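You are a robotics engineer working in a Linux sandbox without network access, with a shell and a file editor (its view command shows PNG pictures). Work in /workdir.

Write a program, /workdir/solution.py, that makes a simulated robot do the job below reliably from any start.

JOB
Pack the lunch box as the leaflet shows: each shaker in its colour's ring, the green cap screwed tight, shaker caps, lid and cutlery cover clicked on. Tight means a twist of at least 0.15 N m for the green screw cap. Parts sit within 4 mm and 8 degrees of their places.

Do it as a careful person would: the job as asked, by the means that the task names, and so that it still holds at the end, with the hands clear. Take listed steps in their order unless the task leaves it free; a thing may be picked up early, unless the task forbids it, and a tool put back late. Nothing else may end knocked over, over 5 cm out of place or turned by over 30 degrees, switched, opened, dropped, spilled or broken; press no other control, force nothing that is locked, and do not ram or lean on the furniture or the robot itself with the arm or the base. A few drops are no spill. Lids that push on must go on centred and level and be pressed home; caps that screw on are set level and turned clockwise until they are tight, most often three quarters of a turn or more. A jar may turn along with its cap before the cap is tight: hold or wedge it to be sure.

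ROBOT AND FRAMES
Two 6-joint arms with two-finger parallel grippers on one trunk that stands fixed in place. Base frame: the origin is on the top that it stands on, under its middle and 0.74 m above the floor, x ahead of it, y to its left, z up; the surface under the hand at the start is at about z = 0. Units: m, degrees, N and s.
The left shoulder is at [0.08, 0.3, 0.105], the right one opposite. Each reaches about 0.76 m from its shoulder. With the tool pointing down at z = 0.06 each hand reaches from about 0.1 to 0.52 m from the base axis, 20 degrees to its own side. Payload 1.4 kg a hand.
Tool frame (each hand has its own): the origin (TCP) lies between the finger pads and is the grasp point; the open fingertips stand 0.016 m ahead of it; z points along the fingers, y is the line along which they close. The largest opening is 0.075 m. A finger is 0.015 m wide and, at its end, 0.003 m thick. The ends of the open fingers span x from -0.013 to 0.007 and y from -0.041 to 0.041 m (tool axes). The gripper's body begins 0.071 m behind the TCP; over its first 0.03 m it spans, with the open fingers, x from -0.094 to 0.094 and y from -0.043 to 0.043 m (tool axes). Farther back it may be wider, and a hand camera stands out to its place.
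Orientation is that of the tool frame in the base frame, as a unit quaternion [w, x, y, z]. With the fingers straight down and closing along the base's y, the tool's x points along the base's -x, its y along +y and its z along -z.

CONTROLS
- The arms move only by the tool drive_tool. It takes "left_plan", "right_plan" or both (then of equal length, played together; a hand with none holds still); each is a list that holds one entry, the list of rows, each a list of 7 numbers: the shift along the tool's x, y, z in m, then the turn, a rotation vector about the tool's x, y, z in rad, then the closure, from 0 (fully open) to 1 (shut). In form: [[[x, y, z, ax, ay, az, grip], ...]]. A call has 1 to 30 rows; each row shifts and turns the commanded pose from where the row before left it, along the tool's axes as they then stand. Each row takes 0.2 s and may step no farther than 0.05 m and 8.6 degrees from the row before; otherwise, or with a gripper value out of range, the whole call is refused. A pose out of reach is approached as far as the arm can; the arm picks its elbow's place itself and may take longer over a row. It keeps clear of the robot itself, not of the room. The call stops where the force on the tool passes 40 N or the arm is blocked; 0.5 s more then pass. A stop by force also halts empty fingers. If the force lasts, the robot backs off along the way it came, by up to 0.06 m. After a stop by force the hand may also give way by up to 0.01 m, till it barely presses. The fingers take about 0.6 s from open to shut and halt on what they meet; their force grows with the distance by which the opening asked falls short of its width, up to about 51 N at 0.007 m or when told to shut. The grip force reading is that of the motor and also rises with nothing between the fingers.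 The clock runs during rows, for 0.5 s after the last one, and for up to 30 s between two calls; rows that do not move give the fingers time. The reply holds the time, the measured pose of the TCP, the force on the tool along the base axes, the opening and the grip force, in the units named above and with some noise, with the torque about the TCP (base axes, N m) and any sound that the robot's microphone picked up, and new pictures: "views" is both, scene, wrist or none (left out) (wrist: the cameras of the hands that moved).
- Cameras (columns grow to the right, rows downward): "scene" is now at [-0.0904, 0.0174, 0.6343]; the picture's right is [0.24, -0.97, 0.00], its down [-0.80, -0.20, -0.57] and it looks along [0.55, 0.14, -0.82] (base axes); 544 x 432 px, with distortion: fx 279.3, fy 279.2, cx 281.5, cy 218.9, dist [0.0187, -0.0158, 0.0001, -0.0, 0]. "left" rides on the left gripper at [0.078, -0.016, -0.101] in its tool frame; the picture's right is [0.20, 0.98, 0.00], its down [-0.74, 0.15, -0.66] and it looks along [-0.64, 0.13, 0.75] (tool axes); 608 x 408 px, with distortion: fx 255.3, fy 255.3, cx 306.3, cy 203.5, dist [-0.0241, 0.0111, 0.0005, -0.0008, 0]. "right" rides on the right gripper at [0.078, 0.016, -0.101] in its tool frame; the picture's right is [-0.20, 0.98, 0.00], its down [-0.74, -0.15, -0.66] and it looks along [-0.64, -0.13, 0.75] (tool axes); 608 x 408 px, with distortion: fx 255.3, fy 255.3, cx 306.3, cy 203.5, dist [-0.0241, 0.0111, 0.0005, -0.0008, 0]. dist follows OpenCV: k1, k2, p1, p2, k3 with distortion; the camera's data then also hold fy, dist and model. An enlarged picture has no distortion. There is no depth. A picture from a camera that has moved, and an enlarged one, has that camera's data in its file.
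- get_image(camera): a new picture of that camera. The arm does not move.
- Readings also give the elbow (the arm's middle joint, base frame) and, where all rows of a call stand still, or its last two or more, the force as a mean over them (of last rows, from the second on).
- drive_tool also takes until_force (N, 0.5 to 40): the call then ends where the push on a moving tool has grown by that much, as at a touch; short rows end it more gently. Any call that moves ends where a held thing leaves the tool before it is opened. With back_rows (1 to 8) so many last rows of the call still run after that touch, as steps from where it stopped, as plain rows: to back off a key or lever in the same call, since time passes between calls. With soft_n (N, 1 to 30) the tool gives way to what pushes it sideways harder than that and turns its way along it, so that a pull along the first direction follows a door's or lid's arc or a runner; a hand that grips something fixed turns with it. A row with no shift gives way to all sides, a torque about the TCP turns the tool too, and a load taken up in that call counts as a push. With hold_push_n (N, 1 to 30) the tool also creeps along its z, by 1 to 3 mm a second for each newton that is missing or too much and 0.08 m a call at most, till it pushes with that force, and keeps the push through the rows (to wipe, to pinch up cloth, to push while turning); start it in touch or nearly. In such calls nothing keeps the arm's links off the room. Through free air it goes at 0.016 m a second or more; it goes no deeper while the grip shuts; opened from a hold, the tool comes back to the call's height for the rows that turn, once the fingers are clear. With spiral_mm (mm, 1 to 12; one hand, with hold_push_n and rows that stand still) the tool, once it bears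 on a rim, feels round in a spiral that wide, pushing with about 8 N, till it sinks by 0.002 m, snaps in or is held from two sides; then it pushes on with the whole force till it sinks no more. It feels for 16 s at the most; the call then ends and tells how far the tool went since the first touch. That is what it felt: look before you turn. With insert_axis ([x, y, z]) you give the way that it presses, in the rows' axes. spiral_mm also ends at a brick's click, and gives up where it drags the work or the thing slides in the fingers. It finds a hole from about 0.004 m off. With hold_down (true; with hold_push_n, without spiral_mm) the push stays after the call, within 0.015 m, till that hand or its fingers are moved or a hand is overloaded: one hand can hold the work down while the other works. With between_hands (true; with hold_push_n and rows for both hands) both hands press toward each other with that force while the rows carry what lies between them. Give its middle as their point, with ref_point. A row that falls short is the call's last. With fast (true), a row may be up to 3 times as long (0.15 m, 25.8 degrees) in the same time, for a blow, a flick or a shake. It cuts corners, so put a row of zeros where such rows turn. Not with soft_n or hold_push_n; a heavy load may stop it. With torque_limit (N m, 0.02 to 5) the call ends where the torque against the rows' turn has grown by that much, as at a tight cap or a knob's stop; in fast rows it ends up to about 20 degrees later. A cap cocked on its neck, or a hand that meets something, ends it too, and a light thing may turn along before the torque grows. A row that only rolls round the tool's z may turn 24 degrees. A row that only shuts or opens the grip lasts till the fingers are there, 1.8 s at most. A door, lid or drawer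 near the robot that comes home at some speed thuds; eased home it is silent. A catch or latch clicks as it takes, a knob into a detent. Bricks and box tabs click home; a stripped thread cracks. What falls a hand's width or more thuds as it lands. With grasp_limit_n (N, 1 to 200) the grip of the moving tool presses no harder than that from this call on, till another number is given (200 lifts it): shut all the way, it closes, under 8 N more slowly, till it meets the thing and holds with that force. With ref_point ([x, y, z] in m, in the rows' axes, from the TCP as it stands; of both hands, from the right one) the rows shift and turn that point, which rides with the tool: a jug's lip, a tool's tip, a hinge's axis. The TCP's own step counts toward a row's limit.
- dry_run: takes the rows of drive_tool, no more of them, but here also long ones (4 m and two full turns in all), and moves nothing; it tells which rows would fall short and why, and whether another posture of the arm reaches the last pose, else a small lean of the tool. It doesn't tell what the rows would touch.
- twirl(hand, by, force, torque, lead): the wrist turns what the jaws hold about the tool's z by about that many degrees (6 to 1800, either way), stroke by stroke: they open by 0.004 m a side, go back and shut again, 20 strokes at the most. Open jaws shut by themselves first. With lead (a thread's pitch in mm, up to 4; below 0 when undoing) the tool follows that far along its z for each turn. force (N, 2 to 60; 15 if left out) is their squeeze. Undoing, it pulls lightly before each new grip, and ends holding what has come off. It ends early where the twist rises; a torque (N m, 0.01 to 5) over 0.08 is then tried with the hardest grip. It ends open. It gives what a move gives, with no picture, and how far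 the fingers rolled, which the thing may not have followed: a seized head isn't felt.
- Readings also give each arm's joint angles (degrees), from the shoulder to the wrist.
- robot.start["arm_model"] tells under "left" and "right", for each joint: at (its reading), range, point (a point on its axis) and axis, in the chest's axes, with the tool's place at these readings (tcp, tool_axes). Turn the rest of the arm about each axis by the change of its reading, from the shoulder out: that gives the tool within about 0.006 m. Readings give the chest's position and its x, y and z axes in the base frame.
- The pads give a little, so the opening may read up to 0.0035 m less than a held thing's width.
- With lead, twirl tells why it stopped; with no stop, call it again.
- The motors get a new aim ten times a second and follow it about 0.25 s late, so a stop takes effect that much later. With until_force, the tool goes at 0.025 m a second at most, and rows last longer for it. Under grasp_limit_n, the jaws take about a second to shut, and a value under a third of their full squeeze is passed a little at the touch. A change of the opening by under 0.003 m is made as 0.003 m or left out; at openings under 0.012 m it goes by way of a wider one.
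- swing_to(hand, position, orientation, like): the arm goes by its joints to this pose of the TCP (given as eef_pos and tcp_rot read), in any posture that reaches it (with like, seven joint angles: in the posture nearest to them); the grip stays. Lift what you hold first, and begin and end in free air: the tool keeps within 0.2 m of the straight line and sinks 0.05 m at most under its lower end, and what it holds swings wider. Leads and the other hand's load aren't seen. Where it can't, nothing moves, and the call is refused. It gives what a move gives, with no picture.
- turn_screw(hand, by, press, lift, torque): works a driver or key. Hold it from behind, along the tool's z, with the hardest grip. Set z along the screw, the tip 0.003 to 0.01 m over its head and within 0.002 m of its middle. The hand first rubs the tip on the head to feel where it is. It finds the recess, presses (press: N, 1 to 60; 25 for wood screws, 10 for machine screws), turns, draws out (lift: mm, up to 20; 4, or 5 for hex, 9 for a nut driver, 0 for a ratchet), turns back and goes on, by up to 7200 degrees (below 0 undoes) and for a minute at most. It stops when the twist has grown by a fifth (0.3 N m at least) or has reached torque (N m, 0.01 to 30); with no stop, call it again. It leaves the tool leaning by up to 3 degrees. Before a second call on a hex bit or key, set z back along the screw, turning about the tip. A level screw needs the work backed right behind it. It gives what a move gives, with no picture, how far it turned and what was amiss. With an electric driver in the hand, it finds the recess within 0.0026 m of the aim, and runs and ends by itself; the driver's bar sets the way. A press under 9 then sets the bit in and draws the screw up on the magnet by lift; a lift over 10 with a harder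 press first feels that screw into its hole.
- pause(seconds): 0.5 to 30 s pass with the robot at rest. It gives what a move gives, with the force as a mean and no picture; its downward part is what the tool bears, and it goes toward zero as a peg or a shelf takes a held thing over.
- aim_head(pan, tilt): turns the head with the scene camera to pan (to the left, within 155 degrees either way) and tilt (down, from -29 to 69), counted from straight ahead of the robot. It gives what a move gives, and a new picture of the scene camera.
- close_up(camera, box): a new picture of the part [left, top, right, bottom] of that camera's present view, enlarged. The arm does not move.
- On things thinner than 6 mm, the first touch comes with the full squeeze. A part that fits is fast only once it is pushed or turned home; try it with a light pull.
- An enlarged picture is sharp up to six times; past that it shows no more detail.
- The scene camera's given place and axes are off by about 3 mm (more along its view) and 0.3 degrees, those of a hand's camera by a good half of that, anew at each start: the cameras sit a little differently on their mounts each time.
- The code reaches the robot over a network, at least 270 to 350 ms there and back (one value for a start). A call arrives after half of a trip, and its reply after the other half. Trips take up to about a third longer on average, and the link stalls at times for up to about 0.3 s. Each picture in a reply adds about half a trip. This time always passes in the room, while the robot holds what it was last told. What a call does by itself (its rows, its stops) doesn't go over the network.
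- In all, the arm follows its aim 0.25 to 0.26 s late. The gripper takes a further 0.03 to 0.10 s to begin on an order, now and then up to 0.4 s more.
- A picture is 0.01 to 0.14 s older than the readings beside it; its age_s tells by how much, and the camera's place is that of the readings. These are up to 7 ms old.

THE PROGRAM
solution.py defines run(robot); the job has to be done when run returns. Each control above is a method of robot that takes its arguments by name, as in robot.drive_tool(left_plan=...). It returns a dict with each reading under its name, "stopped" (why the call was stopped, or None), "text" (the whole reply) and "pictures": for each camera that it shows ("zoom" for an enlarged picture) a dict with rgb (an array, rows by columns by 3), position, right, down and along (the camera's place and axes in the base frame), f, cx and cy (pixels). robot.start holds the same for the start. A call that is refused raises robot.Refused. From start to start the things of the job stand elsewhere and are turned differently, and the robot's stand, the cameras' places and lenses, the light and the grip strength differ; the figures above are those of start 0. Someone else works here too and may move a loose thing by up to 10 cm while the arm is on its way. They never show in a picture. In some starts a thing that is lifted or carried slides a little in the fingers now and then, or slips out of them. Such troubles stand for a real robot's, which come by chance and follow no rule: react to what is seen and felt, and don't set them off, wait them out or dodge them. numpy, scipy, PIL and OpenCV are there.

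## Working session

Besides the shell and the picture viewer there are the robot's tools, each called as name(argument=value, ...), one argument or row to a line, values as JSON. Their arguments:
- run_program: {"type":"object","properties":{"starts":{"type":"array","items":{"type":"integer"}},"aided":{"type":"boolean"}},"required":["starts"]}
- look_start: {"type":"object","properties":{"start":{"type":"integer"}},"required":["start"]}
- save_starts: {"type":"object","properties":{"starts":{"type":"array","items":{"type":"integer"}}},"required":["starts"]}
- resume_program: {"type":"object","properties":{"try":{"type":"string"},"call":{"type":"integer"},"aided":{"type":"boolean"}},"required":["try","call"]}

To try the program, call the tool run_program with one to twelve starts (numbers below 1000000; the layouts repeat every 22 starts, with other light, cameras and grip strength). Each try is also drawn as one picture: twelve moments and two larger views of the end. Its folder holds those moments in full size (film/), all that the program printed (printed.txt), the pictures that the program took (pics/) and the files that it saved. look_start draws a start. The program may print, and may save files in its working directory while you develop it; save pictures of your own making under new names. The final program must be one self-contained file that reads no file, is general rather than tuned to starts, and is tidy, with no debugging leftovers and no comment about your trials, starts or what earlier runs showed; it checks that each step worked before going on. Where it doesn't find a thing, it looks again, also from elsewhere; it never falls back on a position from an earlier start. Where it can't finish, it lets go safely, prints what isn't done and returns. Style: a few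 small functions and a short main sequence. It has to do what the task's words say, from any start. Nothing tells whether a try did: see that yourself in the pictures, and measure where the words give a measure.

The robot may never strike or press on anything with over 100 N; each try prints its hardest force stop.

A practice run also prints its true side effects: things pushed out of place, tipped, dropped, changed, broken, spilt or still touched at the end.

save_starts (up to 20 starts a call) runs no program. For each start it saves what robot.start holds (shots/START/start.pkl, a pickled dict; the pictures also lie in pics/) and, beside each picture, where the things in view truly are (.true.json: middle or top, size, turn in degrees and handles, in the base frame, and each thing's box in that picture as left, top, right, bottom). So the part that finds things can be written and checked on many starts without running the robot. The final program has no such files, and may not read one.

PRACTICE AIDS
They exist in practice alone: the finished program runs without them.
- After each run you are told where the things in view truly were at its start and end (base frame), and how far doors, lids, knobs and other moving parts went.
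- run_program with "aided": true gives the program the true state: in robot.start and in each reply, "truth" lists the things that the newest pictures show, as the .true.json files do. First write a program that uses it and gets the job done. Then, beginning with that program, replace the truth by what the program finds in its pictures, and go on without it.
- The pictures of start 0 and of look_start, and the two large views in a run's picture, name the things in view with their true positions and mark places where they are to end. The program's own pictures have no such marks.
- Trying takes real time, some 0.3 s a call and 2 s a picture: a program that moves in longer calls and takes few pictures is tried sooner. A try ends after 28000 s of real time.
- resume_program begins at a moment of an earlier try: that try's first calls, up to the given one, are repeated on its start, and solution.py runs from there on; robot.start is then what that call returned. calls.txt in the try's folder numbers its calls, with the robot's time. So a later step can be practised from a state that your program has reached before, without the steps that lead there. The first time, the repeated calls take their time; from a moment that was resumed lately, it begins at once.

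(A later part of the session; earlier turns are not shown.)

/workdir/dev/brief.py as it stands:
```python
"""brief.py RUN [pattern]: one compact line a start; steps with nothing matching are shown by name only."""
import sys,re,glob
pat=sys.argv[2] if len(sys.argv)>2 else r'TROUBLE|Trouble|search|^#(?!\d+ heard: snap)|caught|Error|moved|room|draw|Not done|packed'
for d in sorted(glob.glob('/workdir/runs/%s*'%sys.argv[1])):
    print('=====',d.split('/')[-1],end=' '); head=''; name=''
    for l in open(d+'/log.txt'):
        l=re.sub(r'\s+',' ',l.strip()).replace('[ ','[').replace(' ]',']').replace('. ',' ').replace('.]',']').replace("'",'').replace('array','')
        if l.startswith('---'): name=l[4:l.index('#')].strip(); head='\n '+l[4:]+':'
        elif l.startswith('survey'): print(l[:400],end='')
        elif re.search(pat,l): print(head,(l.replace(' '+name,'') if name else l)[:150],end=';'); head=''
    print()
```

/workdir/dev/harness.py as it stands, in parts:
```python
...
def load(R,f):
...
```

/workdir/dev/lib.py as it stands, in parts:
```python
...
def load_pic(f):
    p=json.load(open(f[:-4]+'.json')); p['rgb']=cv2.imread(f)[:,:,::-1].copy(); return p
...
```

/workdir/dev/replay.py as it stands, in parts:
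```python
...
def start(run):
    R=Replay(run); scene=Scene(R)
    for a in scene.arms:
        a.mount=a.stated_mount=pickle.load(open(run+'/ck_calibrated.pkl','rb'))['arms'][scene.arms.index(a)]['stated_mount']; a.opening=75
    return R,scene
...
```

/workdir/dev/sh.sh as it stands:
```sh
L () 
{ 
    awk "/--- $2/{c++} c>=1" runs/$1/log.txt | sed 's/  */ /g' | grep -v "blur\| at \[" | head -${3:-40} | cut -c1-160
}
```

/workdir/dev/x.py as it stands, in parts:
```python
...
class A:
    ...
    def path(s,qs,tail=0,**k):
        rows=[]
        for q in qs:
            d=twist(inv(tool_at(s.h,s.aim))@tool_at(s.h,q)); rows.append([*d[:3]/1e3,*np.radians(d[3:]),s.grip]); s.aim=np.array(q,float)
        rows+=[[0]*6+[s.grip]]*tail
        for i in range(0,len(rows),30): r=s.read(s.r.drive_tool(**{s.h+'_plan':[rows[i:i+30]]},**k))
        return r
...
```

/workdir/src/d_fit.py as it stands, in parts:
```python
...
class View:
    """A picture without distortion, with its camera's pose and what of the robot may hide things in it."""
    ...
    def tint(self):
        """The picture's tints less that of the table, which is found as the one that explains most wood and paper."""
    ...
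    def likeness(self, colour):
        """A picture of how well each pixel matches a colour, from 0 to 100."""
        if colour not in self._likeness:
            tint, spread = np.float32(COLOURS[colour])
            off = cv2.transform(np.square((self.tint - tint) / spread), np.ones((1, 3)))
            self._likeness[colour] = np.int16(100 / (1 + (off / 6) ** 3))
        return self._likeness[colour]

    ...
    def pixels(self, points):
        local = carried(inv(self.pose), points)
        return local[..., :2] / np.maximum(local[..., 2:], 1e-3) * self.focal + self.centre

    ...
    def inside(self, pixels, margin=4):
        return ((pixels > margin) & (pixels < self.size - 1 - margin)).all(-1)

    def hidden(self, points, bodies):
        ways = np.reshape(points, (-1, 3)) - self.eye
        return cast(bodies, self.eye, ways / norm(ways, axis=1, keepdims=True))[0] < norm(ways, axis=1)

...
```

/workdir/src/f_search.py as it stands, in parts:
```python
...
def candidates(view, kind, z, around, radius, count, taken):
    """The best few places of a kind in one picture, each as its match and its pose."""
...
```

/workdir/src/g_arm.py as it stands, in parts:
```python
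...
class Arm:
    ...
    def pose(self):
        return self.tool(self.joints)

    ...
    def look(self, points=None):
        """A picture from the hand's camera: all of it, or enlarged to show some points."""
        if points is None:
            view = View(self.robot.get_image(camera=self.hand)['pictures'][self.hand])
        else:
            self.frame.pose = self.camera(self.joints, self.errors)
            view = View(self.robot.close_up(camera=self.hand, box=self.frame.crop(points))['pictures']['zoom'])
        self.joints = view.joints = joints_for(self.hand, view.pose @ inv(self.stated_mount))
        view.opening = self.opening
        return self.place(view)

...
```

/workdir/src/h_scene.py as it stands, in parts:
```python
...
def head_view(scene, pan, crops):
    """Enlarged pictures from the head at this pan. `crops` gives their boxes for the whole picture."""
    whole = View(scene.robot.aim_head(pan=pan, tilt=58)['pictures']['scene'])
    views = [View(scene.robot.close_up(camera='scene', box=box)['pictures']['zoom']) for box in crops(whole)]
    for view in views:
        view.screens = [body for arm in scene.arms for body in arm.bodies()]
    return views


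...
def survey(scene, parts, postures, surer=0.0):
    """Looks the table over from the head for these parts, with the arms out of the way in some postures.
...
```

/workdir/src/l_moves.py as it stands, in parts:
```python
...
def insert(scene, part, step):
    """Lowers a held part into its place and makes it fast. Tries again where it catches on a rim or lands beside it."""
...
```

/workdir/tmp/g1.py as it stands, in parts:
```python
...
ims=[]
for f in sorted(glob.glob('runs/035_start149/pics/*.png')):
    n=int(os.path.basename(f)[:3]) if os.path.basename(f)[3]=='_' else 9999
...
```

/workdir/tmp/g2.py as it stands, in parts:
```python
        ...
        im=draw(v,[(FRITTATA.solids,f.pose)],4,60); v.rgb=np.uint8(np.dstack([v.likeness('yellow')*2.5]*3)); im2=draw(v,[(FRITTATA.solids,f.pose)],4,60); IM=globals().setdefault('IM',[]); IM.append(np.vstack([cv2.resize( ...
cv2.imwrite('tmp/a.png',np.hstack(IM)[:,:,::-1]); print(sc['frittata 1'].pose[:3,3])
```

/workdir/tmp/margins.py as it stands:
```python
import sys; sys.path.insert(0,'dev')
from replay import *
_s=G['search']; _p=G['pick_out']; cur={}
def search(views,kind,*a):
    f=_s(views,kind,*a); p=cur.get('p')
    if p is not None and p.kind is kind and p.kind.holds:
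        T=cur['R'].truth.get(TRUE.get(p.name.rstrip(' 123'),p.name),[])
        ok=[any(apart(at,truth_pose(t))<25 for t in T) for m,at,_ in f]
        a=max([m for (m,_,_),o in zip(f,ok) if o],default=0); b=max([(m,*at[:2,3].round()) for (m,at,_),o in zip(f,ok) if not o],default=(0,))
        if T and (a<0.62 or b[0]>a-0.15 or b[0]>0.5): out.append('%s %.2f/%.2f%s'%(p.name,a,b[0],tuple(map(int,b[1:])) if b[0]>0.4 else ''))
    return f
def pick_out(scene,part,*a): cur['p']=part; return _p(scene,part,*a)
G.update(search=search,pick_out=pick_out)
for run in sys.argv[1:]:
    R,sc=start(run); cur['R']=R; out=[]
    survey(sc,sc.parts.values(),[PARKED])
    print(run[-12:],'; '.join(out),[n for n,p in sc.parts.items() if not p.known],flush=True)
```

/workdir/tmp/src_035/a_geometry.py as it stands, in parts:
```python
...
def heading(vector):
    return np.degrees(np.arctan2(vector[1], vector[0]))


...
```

run_program(
  starts=[154,155,156,157,158,159,160,161,162,163,164,165],
  aided=true,
)

```text
start 154: the program ran to its end; ended at 1932 s after 918 calls; force stops 0; side effects: none; picture: runs/037_start154/film.png
truly, at the start (base frame, m): lunch box middle [0.305, 0.249, 0.021], turned -97.0 degrees; long divider middle [0.486, 0.246, 0.024], turned -85.0 degrees; short divider middle [0.442, 0.242, 0.024], turned -85.0 degrees; ice pack middle [0.428, -0.124, 0.018], turned -92.0 degrees; frittata square middle [0.173, 0.139, 0.015], turned 85.0 degrees; frittata square middle [0.542, -0.154, 0.015], turned -13.0 degrees; orange tomato middle [0.558, -0.073, 0.012], turned -99.0 degrees; orange tomato middle [0.595, -0.019, 0.012], turned -143.0 degrees; orange tomato middle [0.414, 0.068, 0.018], turned 116.0 degrees; dressing pot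 middle [0.128, -0.135, 0.022], turned -170.0 degrees; salt shaker middle [0.121, 0.18, 0.022], turned -119.0 degrees; pepper shaker middle [0.278, 0.008, 0.022], turned 177.0 degrees; travel fork middle [0.421, 0.471, 0.016], turned -118.0 degrees; travel spoon middle [0.468, 0.446, 0.016], turned -118.0 degrees; green screw cap middle [0.248, -0.052, 0.008], turned 171.0 degrees; white shaker cap middle [0.099, 0.098, 0.006], turned -153.0 degrees
truly, at the end (base frame, m): lunch box middle [0.303, 0.251, 0.021], turned -97.0 degrees; travel fork middle [0.289, 0.253, 0.063], turned -98.0 degrees; travel spoon middle [0.315, 0.25, 0.063], turned -98.0 degrees; lunch box lid middle [0.303, 0.251, 0.054], turned 83.0 degrees; cutlery cover middle [0.303, 0.251, 0.077], turned -97.0 degrees; frittata wedge middle [0.272, -0.38, 0.025], turned 0.0 degrees; serving platter middle [0.365, -0.59, 0.008], turned -90.0 degrees; frittata wedge middle [0.272, -0.3, 0.025], turned 0.0 degrees; frittata wedge middle [0.404, -0.38, 0.025], turned 180.0 degrees
calls 918 t 1931.6 cpu 59 MB 298

start 155: the program ran to its end; ended at 1818 s after 829 calls; force stops 0; side effects: none; picture: runs/037_start155/film.png
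truly, at the start (base frame, m): lunch box middle [0.306, 0.266, 0.021], turned -87.0 degrees; long divider middle [0.487, 0.261, 0.024], turned -100.0 degrees; short divider middle [0.443, 0.268, 0.024], turned -100.0 degrees; ice pack middle [0.302, -0.003, 0.018], turned -110.0 degrees; frittata square middle [0.251, 0.101, 0.015], turned 41.0 degrees; frittata square middle [0.355, -0.144, 0.015], turned -114.0 degrees; orange tomato middle [0.418, 0.142, 0.012], turned -32.0 degrees; orange tomato middle [0.484, 0.101, 0.018], turned -19.0 degrees; orange tomato middle [0.375, -0.027, 0.018], turned -167.0 degrees; dressing pot middle [0.086, 0.125, 0.022], turned 34.0 degrees; salt shaker middle [0.285, -0.127, 0.022], turned 106.0 degrees; pepper shaker middle [0.183, 0.112, 0.022], turned -82.0 degrees; travel fork middle [0.411, 0.468, 0.016], turned -91.0 degrees; travel spoon middle [0.464, 0.467, 0.016], turned -91.0 degrees; green screw cap middle [0.135, -0.139, 0.008], turned 99.0 degrees; white shaker cap middle [0.539, -0.104, 0.006], turned -162.0 degrees
truly, at the end (base frame, m): lunch box middle [0.304, 0.267, 0.021], turned -87.0 degrees; travel fork middle [0.29, 0.268, 0.063], turned -87.0 degrees; travel spoon middle [0.316, 0.269, 0.063], turned -87.0 degrees; lunch box lid middle [0.304, 0.267, 0.054], turned -87.0 degrees; cutlery cover middle [0.304, 0.267, 0.077], turned 94.0 degrees; frittata wedge middle [0.272, -0.38, 0.025], turned 0.0 degrees; serving platter middle [0.365, -0.59, 0.008], turned -90.0 degrees; frittata wedge middle [0.272, -0.3, 0.025], turned 0.0 degrees; frittata wedge middle [0.404, -0.38, 0.025], turned 180.0 degrees
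calls 829 t 1817.5 cpu 56 MB 269

start 156: the program ran to its end; ended at 1756 s after 820 calls; force stops 0; side effects: none; picture: runs/037_start156/film.png
truly, at the start (base frame, m): lunch box middle [0.235, 0.328, 0.021], turned 179.0 degrees; long divider middle [0.453, 0.25, 0.024], turned -94.0 degrees; short divider middle [0.409, 0.253, 0.024], turned -94.0 degrees; ice pack middle [0.256, 0.108, 0.018], turned -172.0 degrees; frittata square middle [0.41, 0.077, 0.021], turned 55.0 degrees; frittata square middle [0.448, -0.128, 0.015], turned -24.0 degrees; orange tomato middle [0.301, -0.075, 0.012], turned 170.0 degrees; orange tomato middle [0.41, -0.034, 0.018], turned 26.0 degrees; orange tomato middle [0.228, -0.035, 0.012], turned -118.0 degrees; dressing pot middle [0.104, -0.038, 0.022], turned -5.0 degrees; salt shaker middle [0.18, 0.171, 0.022], turned 127.0 degrees; pepper shaker middle [0.335, 0.188, 0.022], turned -166.0 degrees; travel fork middle [0.374, 0.486, 0.016], turned -54.0 degrees; travel spoon middle [0.416, 0.517, 0.016], turned -54.0 degrees; green screw cap middle [0.304, 0.027, 0.008], turned -95.0 degrees; white shaker cap middle [0.09, 0.139, 0.006], turned 111.0 degrees
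truly, at the end (base frame, m): lunch box middle [0.265, 0.349, 0.021], turned 99.0 degrees; travel fork middle [0.278, 0.351, 0.063], turned 99.0 degrees; travel spoon middle [0.25, 0.348, 0.063], turned 99.0 degrees; lunch box lid middle [0.265, 0.349, 0.054], turned -81.0 degrees; cutlery cover middle [0.265, 0.349, 0.077], turned 99.0 degrees; frittata wedge middle [0.272, -0.38, 0.025], turned 0.0 degrees; serving platter middle [0.365, -0.59, 0.008], turned -90.0 degrees; frittata wedge middle [0.272, -0.3, 0.025], turned 0.0 degrees; cutlery rest middle [0.394, 0.504, 0.006], turned -54.0 degrees; frittata wedge middle [0.404, -0.38, 0.025], turned 180.0 degrees
calls 820 t 1755.5 cpu 54 MB 296

start 157: the program ran to its end; ended at 1715 s after 806 calls; force stops 0; side effects: none; picture: runs/037_start157/film.png
truly, at the start (base frame, m): lunch box middle [0.219, 0.464, 0.021], turned -167.0 degrees; long divider middle [0.471, 0.482, 0.024], turned -107.0 degrees; short divider middle [0.428, 0.495, 0.024], turned -107.0 degrees; ice pack middle [0.284, 0.17, 0.018], turned -4.0 degrees; frittata square middle [0.312, 0.263, 0.015], turned -162.0 degrees; frittata square middle [0.408, 0.111, 0.015], turned 111.0 degrees; orange tomato middle [0.62, 0.237, 0.012], turned 167.0 degrees; orange tomato middle [0.394, 0.047, 0.012], turned 168.0 degrees; orange tomato middle [0.26, 0.099, 0.012], turned -144.0 degrees; dressing pot middle [0.171, 0.191, 0.022], turned 12.0 degrees; salt shaker middle [0.337, 0.332, 0.022], turned -86.0 degrees; pepper shaker middle [0.593, 0.096, 0.022], turned -176.0 degrees; travel fork middle [0.44, 0.699, 0.016], turned -74.0 degrees; travel spoon middle [0.491, 0.714, 0.016], turned -74.0 degrees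; green screw cap middle [0.165, 0.274, 0.008], turned 176.0 degrees; white shaker cap middle [0.193, 0.044, 0.006], turned 159.0 degrees
truly, at the end (base frame, m): lunch box middle [0.216, 0.482, 0.021], turned 164.0 degrees; travel fork middle [0.22, 0.494, 0.063], turned 164.0 degrees; travel spoon middle [0.212, 0.469, 0.063], turned 164.0 degrees; lunch box lid middle [0.216, 0.482, 0.054], turned -16.0 degrees; cutlery cover middle [0.216, 0.482, 0.077], turned 164.0 degrees; tomato dish middle [0.24, -0.665, 0.005], turned -90.0 degrees; serving platter middle [0.365, -0.39, 0.008], turned -90.0 degrees
calls 806 t 1714.6 cpu 51 MB 296

start 158: the program ran to its end; ended at 3198 s after 1400 calls; force stops 0; side effects: none; picture: runs/037_start158/film.png
truly, at the start (base frame, m): lunch box middle [0.323, -0.131, 0.021], turned -89.0 degrees; long divider middle [0.481, -0.174, 0.024], turned -83.0 degrees; short divider middle [0.437, -0.179, 0.024], turned -83.0 degrees; ice pack middle [0.291, -0.365, 0.018], turned -176.0 degrees; frittata square middle [0.414, -0.292, 0.019], turned 11.0 degrees; frittata square middle [0.343, -0.516, 0.015], turned -14.0 degrees; orange tomato middle [0.406, -0.363, 0.018], turned 130.0 degrees; orange tomato middle [0.309, -0.305, 0.012], turned -150.0 degrees; orange tomato middle [0.55, -0.412, 0.012], turned 149.0 degrees; dressing pot middle [0.104, -0.026, 0.022], turned 83.0 degrees; salt shaker middle [0.082, -0.518, 0.022], turned -61.0 degrees; pepper shaker middle [0.246, -0.465, 0.022], turned 57.0 degrees; travel fork middle [0.421, 0.079, 0.016], turned -92.0 degrees; travel spoon middle [0.474, 0.077, 0.016], turned -92.0 degrees; green screw cap middle [0.146, -0.41,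 0.008], turned -77.0 degrees; white shaker cap middle [0.528, -0.525, 0.006], turned -170.0 degrees
truly, at the end (base frame, m): lunch box middle [0.322, -0.133, 0.021], turned -89.0 degrees; travel fork middle [0.307, -0.136, 0.063], turned -89.0 degrees; travel spoon middle [0.334, -0.136, 0.063], turned -89.0 degrees; lunch box lid middle [0.322, -0.133, 0.054], turned 91.0 degrees; cutlery cover middle [0.561, 0.3, 0.011], turned -64.0 degrees; leaflet middle [0.628, -0.094, 0.133], turned -89.0 degrees; divider holder middle [0.456, -0.177, 0.009], turned -83.0 degrees; cutlery rest middle [0.448, 0.08, 0.006], turned -92.0 degrees; pepper tin middle [0.16, 0.545, 0.009], turned 4.0 degrees; tomato dish middle [0.488, -0.395, 0.005], turned -90.0 degrees; frittata plate middle [0.4, -0.385, 0.003], turned -90.0 degrees; green gift box right inner wall middle [0.198, 0.656, 0.002], turned to 0.0 degrees (shut 90.0, open 0.0); basil tin middle [0.29, 0.545, 0.009], turned 4.0 degrees; green gift box right wall top middle [0.198, 0.69, 0.002], turned to 0.0 degrees (shut 90.0, open 0.0); green gift box right front ear middle [0.114, 0.736, 0.002], turned to -0.0 degrees (shut 90.0, open 0.0); green gift box right outer wall middle [0.198, 0.725, 0.002], turned to -0.0 degrees (shut 90.0, open 0.0)
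truly, parts that move: green gift box right inner wall turns from 90 (shut) to 0 (open) degrees: 0 at the start, 0 to 0 on the way, 0 at the end; green gift box right lid wing turns from 90 (shut) to 0 (open) degrees: 0 at the start, 0 to 0 on the way, 0 at the end; green gift box right wall top turns from 90 (shut) to 0 (open) degrees: 0 at the start, 0 to 0 on the way, 0 at the end; green gift box right front ear turns from 90 (shut) to 0 (open) degrees: -0 at the start, -0 to -0 on the way, -0 at the end; green gift box right outer wall turns from 90 (shut) to 0 (open) degrees: -0 at the start, -0 to -0 on the way, -0 at the end; green gift box right back ear turns from 90 (shut) to 0 (open) degrees: 0 at the start, 0 to 0 on the way, 0 at the end; green gift box front wall turns from 90 (shut) to 0 (open) degrees: 0 at the start, 0 to 0 on the way, 0 at the end
", line 97, in work
    seek(scene, [scene[step.base].root, scene[step.part]])
    ~~~~^^^^^^^^^^^^^^^^^^^^^^^^^^^^^^^^^^^^^^^^^^^^^^^^^^
  File "/workdir/src/l_moves.py", line 132, in seek
    views.append(arm.look())
                 ~~~~~~~~^^
  File "/workdir/src/g_arm.py", line 197, in look
    view = View(self.robot.get_image(camera=self.hand)['pictures'][self.hand])
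                ~~~~~~~~~~~~~~~~~~~~^^^^^^^^^^^^^^^^^^
  File "/workdir/dev/harness.py", line 26, in f
    if s.n>s.cap: raise KeyboardInterrupt('cap')
                  ^^^^^^^^^^^^^^^^^^^^^^^^^^^^^^
KeyboardInterrupt: cap

calls 1401 t 3198.0 cpu 90 MB 494

start 159: the program ran to its end; ended at 2876 s after 1218 calls; force stops 0; side effects: none; picture: runs/037_start159/film.png
truly, at the start (base frame, m): lunch box middle [0.243, 0.207, 0.021], turned 177.0 degrees; long divider middle [0.453, 0.167, 0.024], turned -108.0 degrees; short divider middle [0.411, 0.181, 0.024], turned -108.0 degrees; ice pack middle [0.181, -0.206, 0.018], turned 17.0 degrees; frittata square middle [0.39, -0.093, 0.021], turned -72.0 degrees; frittata square middle [0.28, 0.02, 0.015], turned -88.0 degrees; orange tomato middle [0.331, -0.074, 0.012], turned 92.0 degrees; orange tomato middle [0.322, -0.122, 0.012], turned -72.0 degrees; orange tomato middle [0.105, -0.084, 0.012], turned 172.0 degrees; dressing pot middle [0.35, -0.192, 0.022], turned 160.0 degrees; salt shaker middle [0.226, 0.005, 0.022], turned 175.0 degrees; pepper shaker middle [0.245, -0.049, 0.022], turned -59.0 degrees; travel fork middle [0.352, 0.407, 0.016], turned -122.0 degrees; travel spoon middle [0.396, 0.379, 0.016], turned -122.0 degrees; green screw cap middle [0.356, 0.049, 0.008], turned 171.0 degrees; white shaker cap middle [0.434, -0.218, 0.006], turned 10.0 degrees
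truly, at the end (base frame, m): lunch box middle [0.249, 0.173, 0.021], turned -134.0 degrees; long divider middle [0.249, 0.173, 0.022], turned 46.0 degrees; short divider middle [0.249, 0.174, 0.022], turned -44.0 degrees; ice pack middle [0.312, 0.187, 0.022], turned -134.0 degrees; frittata square middle [0.28, 0.256, 0.019], turned 46.0 degrees; frittata square middle [0.243, 0.22, 0.019], turned 46.0 degrees; orange tomato middle [0.184, 0.159, 0.016], turned 107.0 degrees; orange tomato middle [0.207, 0.182, 0.016], turned -161.0 degrees; orange tomato middle [0.162, 0.134, 0.016], turned 160.0 degrees; dressing pot middle [0.254, 0.128, 0.026], turned -170.0 degrees; salt shaker middle [0.228, 0.101, 0.026], turned 100.0 degrees; pepper shaker middle [0.207, 0.08, 0.026], turned -73.0 degrees; travel fork middle [0.352, 0.407, 0.016], turned -122.0 degrees; travel spoon middle [0.396, 0.379, 0.016], turned -122.0 degrees; green screw cap middle [0.356, 0.049, 0.008], turned 171.0 degrees; white shaker cap middle [0.434, -0.218, 0.006], turned 10.0 degrees
calls 1218 t 2874.7 cpu 136 MB 489

start 160: the program ran to its end; ended at 1583 s after 717 calls; force stops 0; side effects: none; picture: runs/037_start160/film.png
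truly, at the start (base frame, m): lunch box middle [0.251, 0.362, 0.021], turned 132.0 degrees; long divider middle [0.483, 0.363, 0.024], turned -84.0 degrees; short divider middle [0.439, 0.358, 0.024], turned -84.0 degrees; ice pack middle [0.172, 0.15, 0.018], turned -169.0 degrees; frittata square middle [0.381, 0.096, 0.021], turned -40.0 degrees; frittata square middle [0.463, -0.032, 0.015], turned 157.0 degrees; orange tomato middle [0.469, 0.131, 0.018], turned 25.0 degrees; orange tomato middle [0.644, 0.079, 0.012], turned -162.0 degrees; orange tomato middle [0.425, 0.237, 0.012], turned -26.0 degrees; dressing pot middle [0.285, -0.048, 0.022], turned 94.0 degrees; salt shaker middle [0.063, 0.064, 0.022], turned 171.0 degrees; pepper shaker middle [0.124, -0.032, 0.022], turned -144.0 degrees; travel fork middle [0.416, 0.583, 0.016], turned -87.0 degrees; travel spoon middle [0.469, 0.586, 0.016], turned -87.0 degrees; green screw cap middle [0.332, 0.19, 0.008], turned -88.0 degrees; white shaker cap middle [0.275, 0.078, 0.006], turned -115.0 degrees
truly, at the end (base frame, m): lunch box middle [0.261, 0.386, 0.021], turned 122.0 degrees; travel fork middle [0.416, 0.583, 0.016], turned -87.0 degrees; travel spoon middle [0.251, 0.379, 0.063], turned 122.0 degrees; lunch box lid middle [0.261, 0.386, 0.054], turned 122.0 degrees; divider holder middle [0.46, 0.361, 0.009], turned -84.0 degrees; cutlery rest middle [0.442, 0.587, 0.006], turned -87.0 degrees; frittata plate middle [0.405, 0.11, 0.003], turned -88.0 degrees; tomato dish middle [0.486, 0.112, 0.005], turned -92.0 degrees; leaflet middle [0.639, 0.345, 0.133], turned -91.0 degrees; tomato dish middle [0.24, -0.765, 0.005], turned -90.0 degrees; serving platter middle [0.365, -0.49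, 0.008], turned -90.0 degrees
e 0.65) and (at := pick_out(scene, root, [view], 0, root.pose[:2, 3], 140)) is not None:
                                                              ~~~~~~~~^^^^^^^^^^^^^^^^^^^^^^^^^^^^^^^^^^^^^^^^^^^^^^^
  File "/workdir/src/h_scene.py", line 105, in pick_out
    for merit, at, view in search(views, shape, part.footing[2, 3], np.array(around), radius, taken, scene.bodies(part) * part.adrift):
                                                                                                     ~~~~~~~~~~~~~~~~~~~^~~~~~~~~~~~~
TypeError: can't multiply sequence by non-int of type 'numpy.bool'

calls 717 t 1582.1 cpu 48 MB 293

start 161: the program ran to its end; ended at 1708 s after 802 calls; force stops 0; side effects: none; picture: runs/037_start161/film.png
truly, at the start (base frame, m): lunch box middle [0.3, 0.132, 0.021], turned -91.0 degrees; long divider middle [0.487, 0.163, 0.024], turned -77.0 degrees; short divider middle [0.444, 0.153, 0.024], turned -77.0 degrees; ice pack middle [0.315, -0.055, 0.018], turned -90.0 degrees; frittata square middle [0.431, -0.011, 0.019], turned 37.0 degrees; frittata square middle [0.25, -0.063, 0.015], turned -98.0 degrees; orange tomato middle [0.576, -0.112, 0.012], turned -27.0 degrees; orange tomato middle [0.508, -0.128, 0.018], turned -76.0 degrees; orange tomato middle [0.362, -0.218, 0.012], turned -68.0 degrees; dressing pot middle [0.136, 0.048, 0.022], turned -99.0 degrees; salt shaker middle [0.252, -0.143, 0.022], turned 76.0 degrees; pepper shaker middle [0.542, -0.226, 0.022], turned -44.0 degrees; travel fork middle [0.428, 0.376, 0.016], turned -69.0 degrees; travel spoon middle [0.478, 0.395, 0.016], turned -69.0 degrees; green screw cap middle [0.148, 0.175, 0.008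], turned -144.0 degrees; white shaker cap middle [0.114, -0.156, 0.006], turned -32.0 degrees
truly, at the end (base frame, m): lunch box middle [0.298, 0.132, 0.021], turned -91.0 degrees; travel fork middle [0.284, 0.131, 0.063], turned -91.0 degrees; travel spoon middle [0.31, 0.131, 0.063], turned -91.0 degrees; lunch box lid middle [0.298, 0.132, 0.054], turned 89.0 degrees; cutlery cover middle [0.298, 0.132, 0.077], turned 89.0 degrees; frittata wedge middle [0.272, -0.48, 0.025], turned 0.0 degrees; frittata wedge middle [0.272, -0.4, 0.025], turned 0.0 degrees; frittata wedge middle [0.404, -0.48, 0.025], turned 180.0 degrees; serving platter middle [0.365, -0.69, 0.008], turned -90.0 degrees; frittata board middle [0.338, -0.4, 0.006], turned -90.0 degrees; frittata wedge middle [0.272, -0.32, 0.025], turned 0.0 degrees; pepper tin middle [0.16, 0.845, 0.009], turned 4.0 degrees; frittata wedge middle [0.404, -0.4, 0.025], turned 180.0 degrees
calls 802 t 1707.5 cpu 51 MB 272

start 162: the program ran to its end; ended at 1850 s after 846 calls; force stops 0; side effects: none; picture: runs/037_start162/film.png
truly, at the start (base frame, m): lunch box middle [0.312, 0.055, 0.021], turned -90.0 degrees; long divider middle [0.486, 0.061, 0.024], turned -88.0 degrees; short divider middle [0.442, 0.06, 0.024], turned -88.0 degrees; ice pack middle [0.592, -0.343, 0.018], turned -111.0 degrees; frittata square middle [0.387, -0.344, 0.015], turned 108.0 degrees; frittata square middle [0.273, -0.116, 0.015], turned 112.0 degrees; orange tomato middle [0.484, -0.314, 0.012], turned -17.0 degrees; orange tomato middle [0.326, -0.242, 0.012], turned 84.0 degrees; orange tomato middle [0.224, -0.197, 0.012], turned 118.0 degrees; dressing pot middle [0.175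, 0.123, 0.022], turned -97.0 degrees; salt shaker middle [0.186, -0.111, 0.022], turned 106.0 degrees; pepper shaker middle [0.249, -0.264, 0.022], turned -56.0 degrees; travel fork middle [0.43, 0.309, 0.016], turned -99.0 degrees; travel spoon middle [0.482, 0.301, 0.016], turned -99.0 degrees; green screw cap middle [0.255, -0.335, 0.008], turned 165.0 degrees; white shaker cap middle [0.175, -0.171, 0.006], turned 20.0 degrees
truly, at the end (base frame, m): lunch box middle [0.308, 0.055, 0.021], turned -90.0 degrees; travel fork middle [0.293, 0.055, 0.063], turned -90.0 degrees; travel spoon middle [0.32, 0.054, 0.063], turned -90.0 degrees; lunch box lid middle [0.308, 0.055, 0.054], turned -90.0 degrees; cutlery cover middle [0.308, 0.055, 0.077], turned 90.0 degrees; frittata wedge middle [0.272, -0.42, 0.025], turned 0.0 degrees; pepper tin middle [0.16, 0.745, 0.009], turned 4.0 degrees; frittata board middle [0.338, -0.5, 0.006], turned -90.0 degrees; frittata wedge middle [0.404, -0.58, 0.025], turned 180.0 degrees; frittata wedge middle [0.404, -0.5, 0.025], turned 180.0 degrees; frittata wedge middle [0.404, -0.42, 0.025], turned 180.0 degrees
calls 846 t 1849.8 cpu 55 MB 272

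start 163: the program ran to its end; ended at 1814 s after 831 calls; force stops 0; side effects: none; picture: runs/037_start163/film.png
truly, at the start (base frame, m): lunch box middle [0.302, 0.268, 0.021], turned -90.0 degrees; long divider middle [0.459, 0.253, 0.024], turned -94.0 degrees; short divider middle [0.415, 0.256, 0.024], turned -94.0 degrees; ice pack middle [0.126, -0.133, 0.018], turned 95.0 degrees; frittata square middle [0.306, -0.04, 0.015], turned 69.0 degrees; frittata square middle [0.389, -0.046, 0.021], turned -124.0 degrees; orange tomato middle [0.475, 0.117, 0.012], turned 4.0 degrees; orange tomato middle [0.244, 0.095, 0.012], turned 142.0 degrees; orange tomato middle [0.278, -0.147, 0.012], turned -122.0 degrees; dressing pot middle [0.149, 0.156, 0.022], turned -137.0 degrees; salt shaker middle [0.092, 0.092, 0.022], turned -87.0 degrees; pepper shaker middle [0.619, 0.02, 0.022], turned -162.0 degrees; travel fork middle [0.401, 0.498, 0.016], turned -68.0 degrees; travel spoon middle [0.45, 0.517, 0.016], turned -68.0 degrees; green screw cap middle [0.326, 0.059, 0.008], turned 21.0 degrees; white shaker cap middle [0.1, -0.023, 0.006], turned -53.0 degrees
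truly, at the end (base frame, m): lunch box middle [0.299, 0.268, 0.021], turned -90.0 degrees; travel fork middle [0.284, 0.268, 0.063], turned -90.0 degrees; travel spoon middle [0.311, 0.267, 0.063], turned -90.0 degrees; lunch box lid middle [0.299, 0.268, 0.054], turned 90.0 degrees; cutlery cover middle [0.299, 0.268, 0.077], turned 90.0 degrees; frittata wedge middle [0.272, -0.38, 0.025], turned 0.0 degrees; serving platter middle [0.365, -0.59, 0.008], turned -90.0 degrees; frittata wedge middle [0.272, -0.3, 0.025], turned 0.0 degrees; frittata wedge middle [0.404, -0.38, 0.025], turned 180.0 degrees; cutlery rest middle [0.424, 0.51, 0.006], turned -68.0 degrees
calls 831 t 1813.3 cpu 57 MB 269

start 164: the program ran to its end; ended at 1727 s after 792 calls; force stops 0; side effects: none; picture: runs/037_start164/film.png
truly, at the start (base frame, m): lunch box middle [0.292, 0.152, 0.021], turned -89.0 degrees; long divider middle [0.502, 0.14, 0.024], turned -84.0 degrees; short divider middle [0.458, 0.135, 0.024], turned -84.0 degrees; ice pack middle [0.277, -0.083, 0.018], turned -99.0 degrees; frittata square middle [0.562, -0.211, 0.015], turned -156.0 degrees; frittata square middle [0.41, 0.046, 0.015], turned -3.0 degrees; orange tomato middle [0.077, 0.041, 0.012], turned -155.0 degrees; orange tomato middle [0.507, -0.044, 0.018], turned -38.0 degrees; orange tomato middle [0.43, -0.238, 0.012], turned 21.0 degrees; dressing pot middle [0.117, -0.108, 0.022], turned 65.0 degrees; salt shaker middle [0.159, 0.146, 0.022], turned 16.0 degrees; pepper shaker middle [0.282, -0.004, 0.022], turned 26.0 degrees; travel fork middle [0.454, 0.36, 0.016], turned -85.0 degrees; travel spoon middle [0.506, 0.365, 0.016], turned -85.0 degrees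; green screw cap middle [0.17, -0.206, 0.008], turned -71.0 degrees; white shaker cap middle [0.231, -0.234, 0.006], turned -77.0 degrees
truly, at the end (base frame, m): lunch box middle [0.288, 0.153, 0.021], turned -89.0 degrees; travel fork middle [0.274, 0.154, 0.063], turned -90.0 degrees; travel spoon middle [0.3, 0.155, 0.063], turned -89.0 degrees; lunch box lid middle [0.288, 0.153, 0.054], turned 90.0 degrees; cutlery cover middle [0.288, 0.153, 0.077], turned -90.0 degrees; frittata wedge middle [0.272, -0.48, 0.025], turned 0.0 degrees; frittata wedge middle [0.272, -0.4, 0.025], turned 0.0 degrees; frittata wedge middle [0.404, -0.48, 0.025], turned 180.0 degrees; frittata wedge middle [0.272, -0.32, 0.025], turned 0.0 degrees; frittata board middle [0.338, -0.4, 0.006], turned -90.0 degrees; serving platter middle [0.365, -0.69, 0.008], turned -90.0 degrees; frittata wedge middle [0.404, -0.4, 0.025], turned 180.0 degrees; pepper tin middle [0.16, 0.845, 0.009], turned 4.0 degrees
calls 792 t 1726.7 cpu 53 MB 295

start 165: the program ran to its end; ended at 1698 s after 770 calls; force stops 0; side effects: none; picture: runs/037_start165/film.png
truly, at the start (base frame, m): lunch box middle [0.305, 0.039, 0.021], turned -93.0 degrees; long divider middle [0.492, 0.08, 0.024], turned -85.0 degrees; short divider middle [0.448, 0.076, 0.024], turned -85.0 degrees; ice pack middle [0.13, -0.087, 0.018], turned 91.0 degrees; frittata square middle [0.233, -0.154, 0.015], turned 39.0 degrees; frittata square middle [0.371, -0.177, 0.021], turned 88.0 degrees; orange tomato middle [0.616, -0.272, 0.012], turned 40.0 degrees; orange tomato middle [0.286, -0.221, 0.012], turned 77.0 degrees; orange tomato middle [0.418, -0.24, 0.018], turned 146.0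 degrees; dressing pot middle [0.152, 0.072, 0.022], turned 98.0 degrees; salt shaker middle [0.315, -0.134, 0.022], turned 76.0 degrees; pepper shaker middle [0.55, -0.279, 0.022], turned -56.0 degrees; travel fork middle [0.429, 0.279, 0.016], turned -92.0 degrees; travel spoon middle [0.482, 0.278, 0.016], turned -92.0 degrees; green screw cap middle [0.202, -0.31, 0.008], turned 2.0 degrees; white shaker cap middle [0.269, -0.321, 0.006], turned 24.0 degrees
truly, at the end (base frame, m): lunch box middle [0.303, 0.04, 0.021], turned -93.0 degrees; travel fork middle [0.289, 0.041, 0.063], turned -92.0 degrees; travel spoon middle [0.315, 0.041, 0.063], turned -93.0 degrees; lunch box lid middle [0.303, 0.04, 0.054], turned 87.0 degrees; cutlery cover middle [0.303, 0.04, 0.077], turned -92.0 degrees; frittata wedge middle [0.272, -0.5, 0.025], turned 0.0 degrees; frittata wedge middle [0.272, -0.42, 0.025], turned 0.0 degrees; pepper tin middle [0.16, 0.745, 0.009], turned 4.0 degrees; frittata board middle [0.338, -0.5, 0.006], turned -90.0 degrees; frittata wedge middle [0.404, -0.58, 0.025], turned 180.0 degrees; frittata wedge middle [0.404, -0.5, 0.025], turned 180.0 degrees; frittata wedge middle [0.404, -0.42, 0.025], turned 180.0 degrees
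calls 770 t 1697.7 cpu 53 MB 272
```

```bash
cd /workdir; python3 dev/brief.py 037 | cut -c1-260; source dev/sh.sh; L 037_start160 "spoon" 22; L 037_start158 "cover" 30
```

```text
===== 037_start154 survey (([-0.1, 1.5]), {frittata 1: ([0., -1., -4., -0]), tomato 1: ([-36., -55., -5., 0]), tomato 2: ([0., -0., -5., 0])})
 frittata 1 # 149: caught [0.1 -2.1 0.5 -0.1 0 0.1];
 ice pack # 260: moved 0.04 [18.7 22.4 0.1 -0 0 0.7];
 cover # 837: draw -3.833333333333333 [-26 58 37 53 91 2] [575 573 57] [-97 -52]; moved 0.25 [-4 12.6 0 0 -0 -0.2]; The lunch box is packed.;
===== 037_start155 survey (([-2.5, -0.5]), {})
 frittata 1 # 150: caught [1.3 1.3 0.6 -0.1 -0.1 0.1];
 ice pack # 224: caught [0.3 -1.5 0 -0 0.2 0.1];
 salt shaker # 395: #420 STOP stopped in row 3 (left hand): it sank and bears again, or is held from two sides; the commanded pose is now the measured one; #420 the left tool went since the first touch: [0.0044, -0.0019, -0.0096];
 cover # 774: #820 the left tool went since the first touch: [0.0007, 0.0032, -0.0032]; The lunch box is packed.;
===== 037_start156 survey (([4.5, 4.4]), {})
 long divider # 84: room [-36 -24 -0 -0 0 -80] [106 1] left 0;
 frittata 1 # 167: moved ice pack 0.01 [12.7 62.8 0 -0 -0 1.2];
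 cover # 747: The lunch box is packed.;
===== 037_start157 survey (([-6.85, -3.75]), {tomato 2: ([135., -52., -1., 0])})
 long divider # 87: room [-12 -24 -0 -0 0 -30] [64 0] left 0;
 fork # 714: caught [0.1 0.7 5.6 0.1 -0 0.2];
 cover # 758: The lunch box is packed.;
===== 037_start158 survey (([-1.7, -3]), {lid: ([-26., -89., 0., -2]), frittata 1: ([-72., -226., 1., -26]), frittata 2: ([-2., -4., 7., 3]), tomato 1: ([-98., 58., -7., 0])})
 lid # 590: search 0.07 1007 [-74 62.2 0 0 -0 0.9]; Trouble: the right hand cannot get there with the;
 cover # 758: Trouble: the fork does not sit right;
 fork # 774: Trouble: the right hand cannot get there with the;
 fork # 777: Trouble: no hand can get at the;
 fork # 777: Trouble: not found:;
 fork # 867: Trouble: not found:;
 fork # 957: Trouble: not found:;
 fork # 1047: Trouble: not found:;
 fork # 1137: Trouble: not found:;
 fork # 1227: Trouble: not found:;
===== 037_start159 survey (([-0.8 , -1.45]), {})
 long divider # 180: room [-12 36 -1 0 -0 50] [81 0] left 0;
 black cap # 601: Trouble: the is not where it was;
 black cap # 605: Trouble: the is not where it was;
 black cap # 703: #796 right hand out of reach, approached as far as the arm can: row 12 (row 12: the arm would meet the robots body; short by 0.024 m and 2.0 degrees); Trouble: the right arm was stopped: out of reach;
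 black cap # 797: Trouble: there is no clear way for the left arm;
 black cap # 800: Trouble: the is not where it was;
 black cap # 804: Trouble: not found:;
 black cap # 896: Trouble: the is not where it was;
 black cap # 990: Trouble: the is not where it was;
 black cap # 1081: Trouble: no hand can get at the;
 black cap # 1173: Trouble: no hand can get at the; Not done:, white cap, green cap, lid, spoon, fork, cover;
===== 037_start160 survey (([-4.6, 1.1]), {pepper shaker: ([4., -2., 0., 0]), spoon: ([-1., 4., -0., 0])})
 long divider # 88: room [-0 -36 -0 -0 0 -10] [44 0] left 0;
 pepper shaker # 379: #405 STOP stopped in row 3 (left hand): it sank and bears again, or is held from two sides; the commanded pose is now the measured one; #405 the left tool went since the first touch: [0.0035, -0.0002, -0.01];
 spoon # 680: Trouble: the does not sit right;
 spoon # 711: for merit, at, view in search(views, shape, part.footing[2, 3], np.(around), radius, taken, scene.bodies(part) * part.adrift):; TypeError: cant multiply sequence by non-int of type numpy.bool;
===== 037_start161 survey (([4.9, -4.3]), {pepper shaker: ([-5., 1., 0., 0])})
 frittata 1 # 152: #177 STOP stopped in row 2 (left hand): the held thing left the tool; the commanded pose is now the measured one; caught [1.4 0.8 1 0.3 -0 -0.1];
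 frittata 2 # 201: search 0.64 125 [1.4 -3.4 -3 -0 -0 4.5]; Trouble: the left hand cannot get there with the;
 ice pack # 250: caught [2.4 0.2 3.9 0.3 -0.3 0.2];
 cover # 756: The lunch box is packed.;
===== 037_start162 survey (([4.7, 7.2]), {ice pack: ([9., -8., 0., -0]), tomato 3: ([-1., 0., -4., 0])})
 frittata 1 # 150: #167 STOP stopped in row 3 (right hand): the held thing left the tool; the commanded pose is now the measured one; caught [-0.7 0.7 -0.3 -0 0.1 -0.3];
 ice pack # 237: moved white cap 0.25 [1 -13.4 -0 -0 0 0]; caught [-0.7 -1 1.3 -0.1 0.2 0.1];
 tomato 1 # 321: moved white cap 0.07 [-0.6 13.8 0 0 0 -0];
 black cap # 519: moved 0.01 [29.5 -84.4 -0.1 0 0 -0];
 cover # 800: The lunch box is packed.;
===== 037_start163 survey (([1.7, -0.1]), {pepper shaker: ([-2., -5., -0., 0])})
 frittata 2 # 186: caught [0.6 2.3 0.5 0.1 -0.1 0.1];
 cover # 787: The lunch box is packed.;
===== 037_start164 survey (([1.25, 6.15]), {})
 frittata 1 # 146: caught [0.4 -0.5 2.4 -0.2 -0.3 -0.2];
 frittata 2 # 201: caught [-1.3 -0.2 -0.1 -0.1 0.1 -0.3];
 cover # 745: The lunch box is packed.;
===== 037_start165 survey (([2.75, 1.7]), {})
 frittata 2 # 189: caught [0.2 0.9 -0.3 -0.2 0.1 -0.2];
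 ice pack # 235: moved 0.06 [64.1 20 -0.1 -0 -0 -1.2]; Trouble: the left hand cannot get there with the;
 cover # 725: The lunch box is packed.;
--- spoon # 680
plan spoon 21.0 ('left', -12.0) None 2.6 18.3
 locate spoon 0.97 171 [-0.3 1.1 -1.6 -0. 0. 0.8]
 locate spoon 0.98 318 [ 0.1 0.2 -0.1 0. -0.1 -0.2]
 settle 0 1.2 [ 0.1 -0.5 -0.6]
 grasp spoon [ 0.2 -0.3 -1.1 0.1 0.1 0.2] opening 9.4 10 22.7
 in hand spoon 1.0 136 [ 0.9 0.7 -0.4 -0.5 -0.5 -0. ]
 locate lid 0.89 687 [-1.1 0.8 0.3 0. -0.1 0.1]
 settle 0 1.2 [-0.4 0. -0. ]
 down [ 0.4 0. -0.1 -0. -0.2 0.2] [ 0.4 0. -0.1]
 locate lid 0.8 661 [ 1.3 2.3 -0.1 -0.1 -0.1 0.4]
 verify spoon 0.74 138 [ 2.8 -1.9 -0.9 1. -0.1 -0.7] [ 2.8 -1.9]
 verify spoon 0.93 263 [ 3.4 -1.1 -0.9 2.8 0.9 0.1] [ 3.4 -1.1]

Trouble: the spoon does not sit right
--- spoon # 711
plan spoon 42.6 ('left', 0.0) None 24.3 18.3
 locate spoon 0.89 189 [-1.3 -1.8 1.7 -5.3 -2. 0.4]
Traceback (most recent call last):
 File "/workdir/dev/harness.py", line 66, in run
 try: fn(R)
 ~~^^^
--- cover # 758
 locate lid 0.92 1136 [1.6 1.3 0.1 0.1 0.1 0.1]
 verify spoon 0.91 211 [ 2.4 -0.8 -0.4 1.3 -0.2 -0.2] [ 2.4 -0.8]
 verify fork 0.98 116 [ 3.2 -0.6 -2. -1.3 0.5 -0.2] [ 3.2 -0.6]
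 locate lid 0.89 920 [ 0.1 0.3 -0.2 0. 0.1 0. ]
 verify fork 0.92 159 [-0.9 -1.1 -3.1 -0.6 1.4 0.3] [-0.9 -1.1]
 verify fork 0.99 307 [-1.6 -1.1 -3.6 -2.3 1.9 0.2] [-1.6 -1.1]

Trouble: the fork does not sit right
--- fork # 774
plan fork 109.8 ('right', 0.0) [180. -80. -90.] 83.5 18.2
 locate fork 0.96 78 [-2.6 1.8 -5.5 0.6 1.1 0.4]

Trouble: the right hand cannot get there with the fork
--- fork # 777

Trouble: no hand can get at the fork
--- fork # 777

Trouble: not found: fork
--- fork # 867

Trouble: not found: fork
--- fork # 957

Trouble: not found: fork
--- fork # 1047

Trouble: not found: fork
--- fork # 1137
```

```bash
cd /workdir; source dev/sh.sh; L 037_start159 "black cap" 60; sed -n 1,9p runs/037_start159/log.txt | cut -c1-200; python3 - <<'E'
import pickle
L=pickle.load(open('/workdir/runs/037_start159/log.pkl','rb')); last=None
for n,name,k,r in L:
    for t in r.get('truth') or []:
        if t['name']=='black shaker cap':
            c=[round(x*1000) for x in t['centre']]+[t['tilt']]
            if last is None or max(abs(a-b) for a,b in zip(c,last))>2: print(n,c); last=c
E
```

```text
--- black cap # 601
plan black cap 3.2 ('right', 0.0) None 2.5 0.7
 wide black cap 0.02 0.01 [ 4.6 0.1 1.6 0. -0. -0. ]
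 lost black cap 0.02 79

Trouble: the black cap is not where it was
--- black cap # 605
plan black cap 0.8 ('left', 0.0) None 0.1 0.7
 wide black cap 0.02 0.02 [-3.1 6.6 1.2 -0.3 0.1 0. ]
 lost black cap 0.02 82

Trouble: the black cap is not where it was
--- black cap # 703
plan black cap 2.1 ('right', 12.0) None 0.6 2.1
#796 right hand out of reach, approached as far as the arm can: row 12 (row 12: the arm would meet the robot's body; short by 0.024 m and 2.0 degrees)

Trouble: the right arm was stopped: out of reach
--- black cap # 797
plan black cap 2.3 ('left', -12.0) None 0.6 2.3

Trouble: there is no clear way for the left arm
--- black cap # 800
plan black cap 2.3 ('left', 12.0) None 0.6 2.3
 wide black cap 0.17 0.2 [-10. 0.7 7.8 -0.3 -0.6 0. ]
 lost black cap 0.17 78

Trouble: the black cap is not where it was
--- black cap # 804

Trouble: not found: black cap
--- black cap # 896
plan black cap 55.2 ('left', -12.0) None 44.8 5.7
 wide black cap 0.0 0.0 [ 8.3 6.5 -17. 0.6 0.1 0. ]
 lost black cap 0.0 0

Trouble: the black cap is not where it was
--- black cap # 990
plan black cap 52.2 ('right', 12.0) None 50.7 5.7
 wide black cap 0.52 0.51 [-3.7 0.5 0.9 -0.5 0.3 -0. ]
 locate black cap 0.52 31 [-5.1 1.8 -0.1 1.7 4.2 0. ]
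 wide black cap 0.19 0.39 [ 3.1 -2.9 5.2 3.5 3.3 -0. ]
 lost black cap 0.39 109

Trouble: the black cap is not where it was
--- black cap # 1081

Trouble: no hand can get at the black cap
--- black cap # 1173

Trouble: no hand can get at the black cap
Not done: black cap, white cap, green cap, lid, spoon, fork, cover
left fingers 0.58 [ 0.5 -1.6  0.6]
left 118 0.69 [ 5.09  0.78 -0.03 -0.54 -0.33 -0.21  0.57 -2.16 -3.03  0.07  0.43  0.1  -0.59 -0.62 -0.24 -0.11  0.03]
left 118 0.66 [ 5.16  0.87 -0.79 -0.52 -0.34 -0.25  0.64 -2.14 -3.    0.07  0.38  0.1  -0.47 -0.99 -0.21 -0.06  0.03]
right fingers 0.55 [-3.6 -0.5  1.5]
right 101 0.59 [ 6.52 -0.39 -5.69 -0.16 -0.19 -0.61  2.05 -0.11 -0.96  0.07  0.16 -0.26 -0.1  -2.61 -0.12 -0.2  -0.  ]
right 101 0.54 [ 6.58 -0.09 -5.47 -0.18 -0.19 -0.6   2.06 -0.12 -0.95  0.07  0.18 -0.31 -0.2  -2.45 -0.15 -0.22 -0.  ]
== checkpoint calibrated call 179 t 468.1 cpu 29
survey (array([-0.8 , -1.45]), {})
--- long divider # 180
217 [644, -169, 6, 0]
```

```bash
cd /workdir; cat > tmp/at.py <<'E'
"""at.py RUN x y z first last [mm]: crops of all pictures that show a point."""
import sys; sys.path.insert(0,'dev')
from lib import *
run='runs/'+sys.argv[1]; P=np.array(sys.argv[2:5],float); a,b=map(int,sys.argv[5:7]); mm=float(sys.argv[7]) if len(sys.argv)>7 else 60
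L=[c for c in pickle.load(open(run+'/log.pkl','rb')) if c[1] in('get_image','close_up','aim_head')]
F=sorted(glob.glob(run+'/pics/*.png'),key=lambda f:int(os.path.basename(f).split('_')[0]))[-len(L):]
ims=[]
for c,f in zip(L,F):
    if a<=c[0]<=b and c[1]!='aim_head':
        v=View(load_pic(f)); px=v.pixels(P)
        if v.inside(px,5) and len(ims)<10:
            s=int(mm*v.focal[0]/norm(v.eye-P)); x,y=px.astype(int)
            im=cv2.copyMakeBorder(v.rgb,s,s,s,s,0)[y:y+2*s,x:x+2*s]
            ims.append(cv2.putText(cv2.resize(im,(200,200),interpolation=cv2.INTER_CUBIC),str(c[0])+c[2]['camera'][0],(3,15),0,.5,(255,0,0)))
ims+=[np.zeros((200,200,3),np.uint8)]*(-len(ims)%5)
cv2.imwrite('tmp/a.png',np.vstack([np.hstack(ims[i:i+5]) for i in range(0,len(ims),5)])[:,:,::-1])
E
python3 tmp/at.py 037_start159 644 -169 6 0 230; python3 tmp/margins.py runs/037_start159; rm -rf fits log.txt
```

```text
037_start159 box 0.76/0.55(280, 162); white cap 0.93/0.57(446, 236); spoon 0.90/0.51(420, 413); fork 0.90/0.51(374, 438) ['black cap']
```

View /workdir/tmp/a.png

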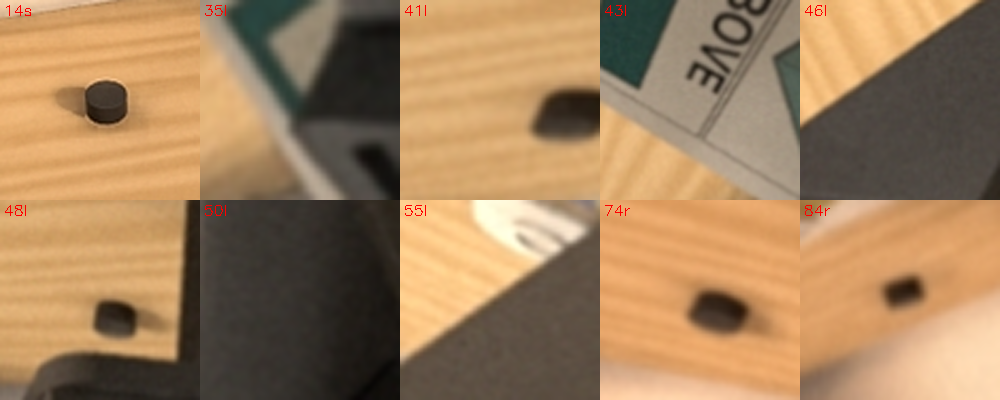

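```bash
cd /workdir; cat > tmp/g3.py <<'E'
import sys; sys.path.insert(0,'dev')
from replay import *
R,sc=start('runs/037_start159')
V=survey(sc,sc.parts.values(),[PARKED]); P=np.array([644,-169,6.])
for v in V:
    if v.inside(v.pixels(P),5):
        x,y=v.pixels(P).astype(int); print(x,y,v.size,'tint',v.tint[y,x],v.tint[y-4,x],v.tint[y+4,x],'wood',v.tint[y,x+30],v.rgb[y,x],v.rgb[y,x+30],v.likeness('black')[y-8:y+9:2,x],v.hidden(P,v.screens))
        print([(round(m,2),at[:2,3].round()) for m,at in candidates(v,BLACK_CAP,0,np.array((250,0)),1000,4,[])])
        print([(round(m,2),at[:2,3].round()) for m,at,_ in search([v],BLACK_CAP,0,np.array((250,0)),1000)]); im=v.rgb
print(sc['leaflet'].pose[:3,3],heading(sc['leaflet'].pose[:,0]), [(n,p.pose[:2,3].round()) for n,p in sc.parts.items() if p.known and norm(p.pose[:2,3]-P[:2])<250])
cv2.imwrite('tmp/a.png',im[:,:,::-1])
E
python3 tmp/g3.py
```

```text
247 147 [544 435] tint [-0.71 -0.09  0.2 ] [-0.67 -0.08  0.22] [-0.97 -0.03  0.14] wood [0.3 0.  0. ] [69 57 46] [229 173 115] [33 62 67 70 77 77 98 96 91] [False]
[(np.float32(0.39), array([ 642., -170.])), (np.float32(0.28), array([ 732., -558.])), (np.float32(0.27), array([ 655., -172.]))]
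[(np.float64(0.42), array([ 644., -171.])), (np.float64(0.4), array([ 644., -171.])), (np.float64(0.32), array([ 734., -559.]))]
[539.2  145.61  -0.  ] -1.4919151816467942 [('dish', array([486., -96.])), ('white cap', array([ 433., -220.]))]
```

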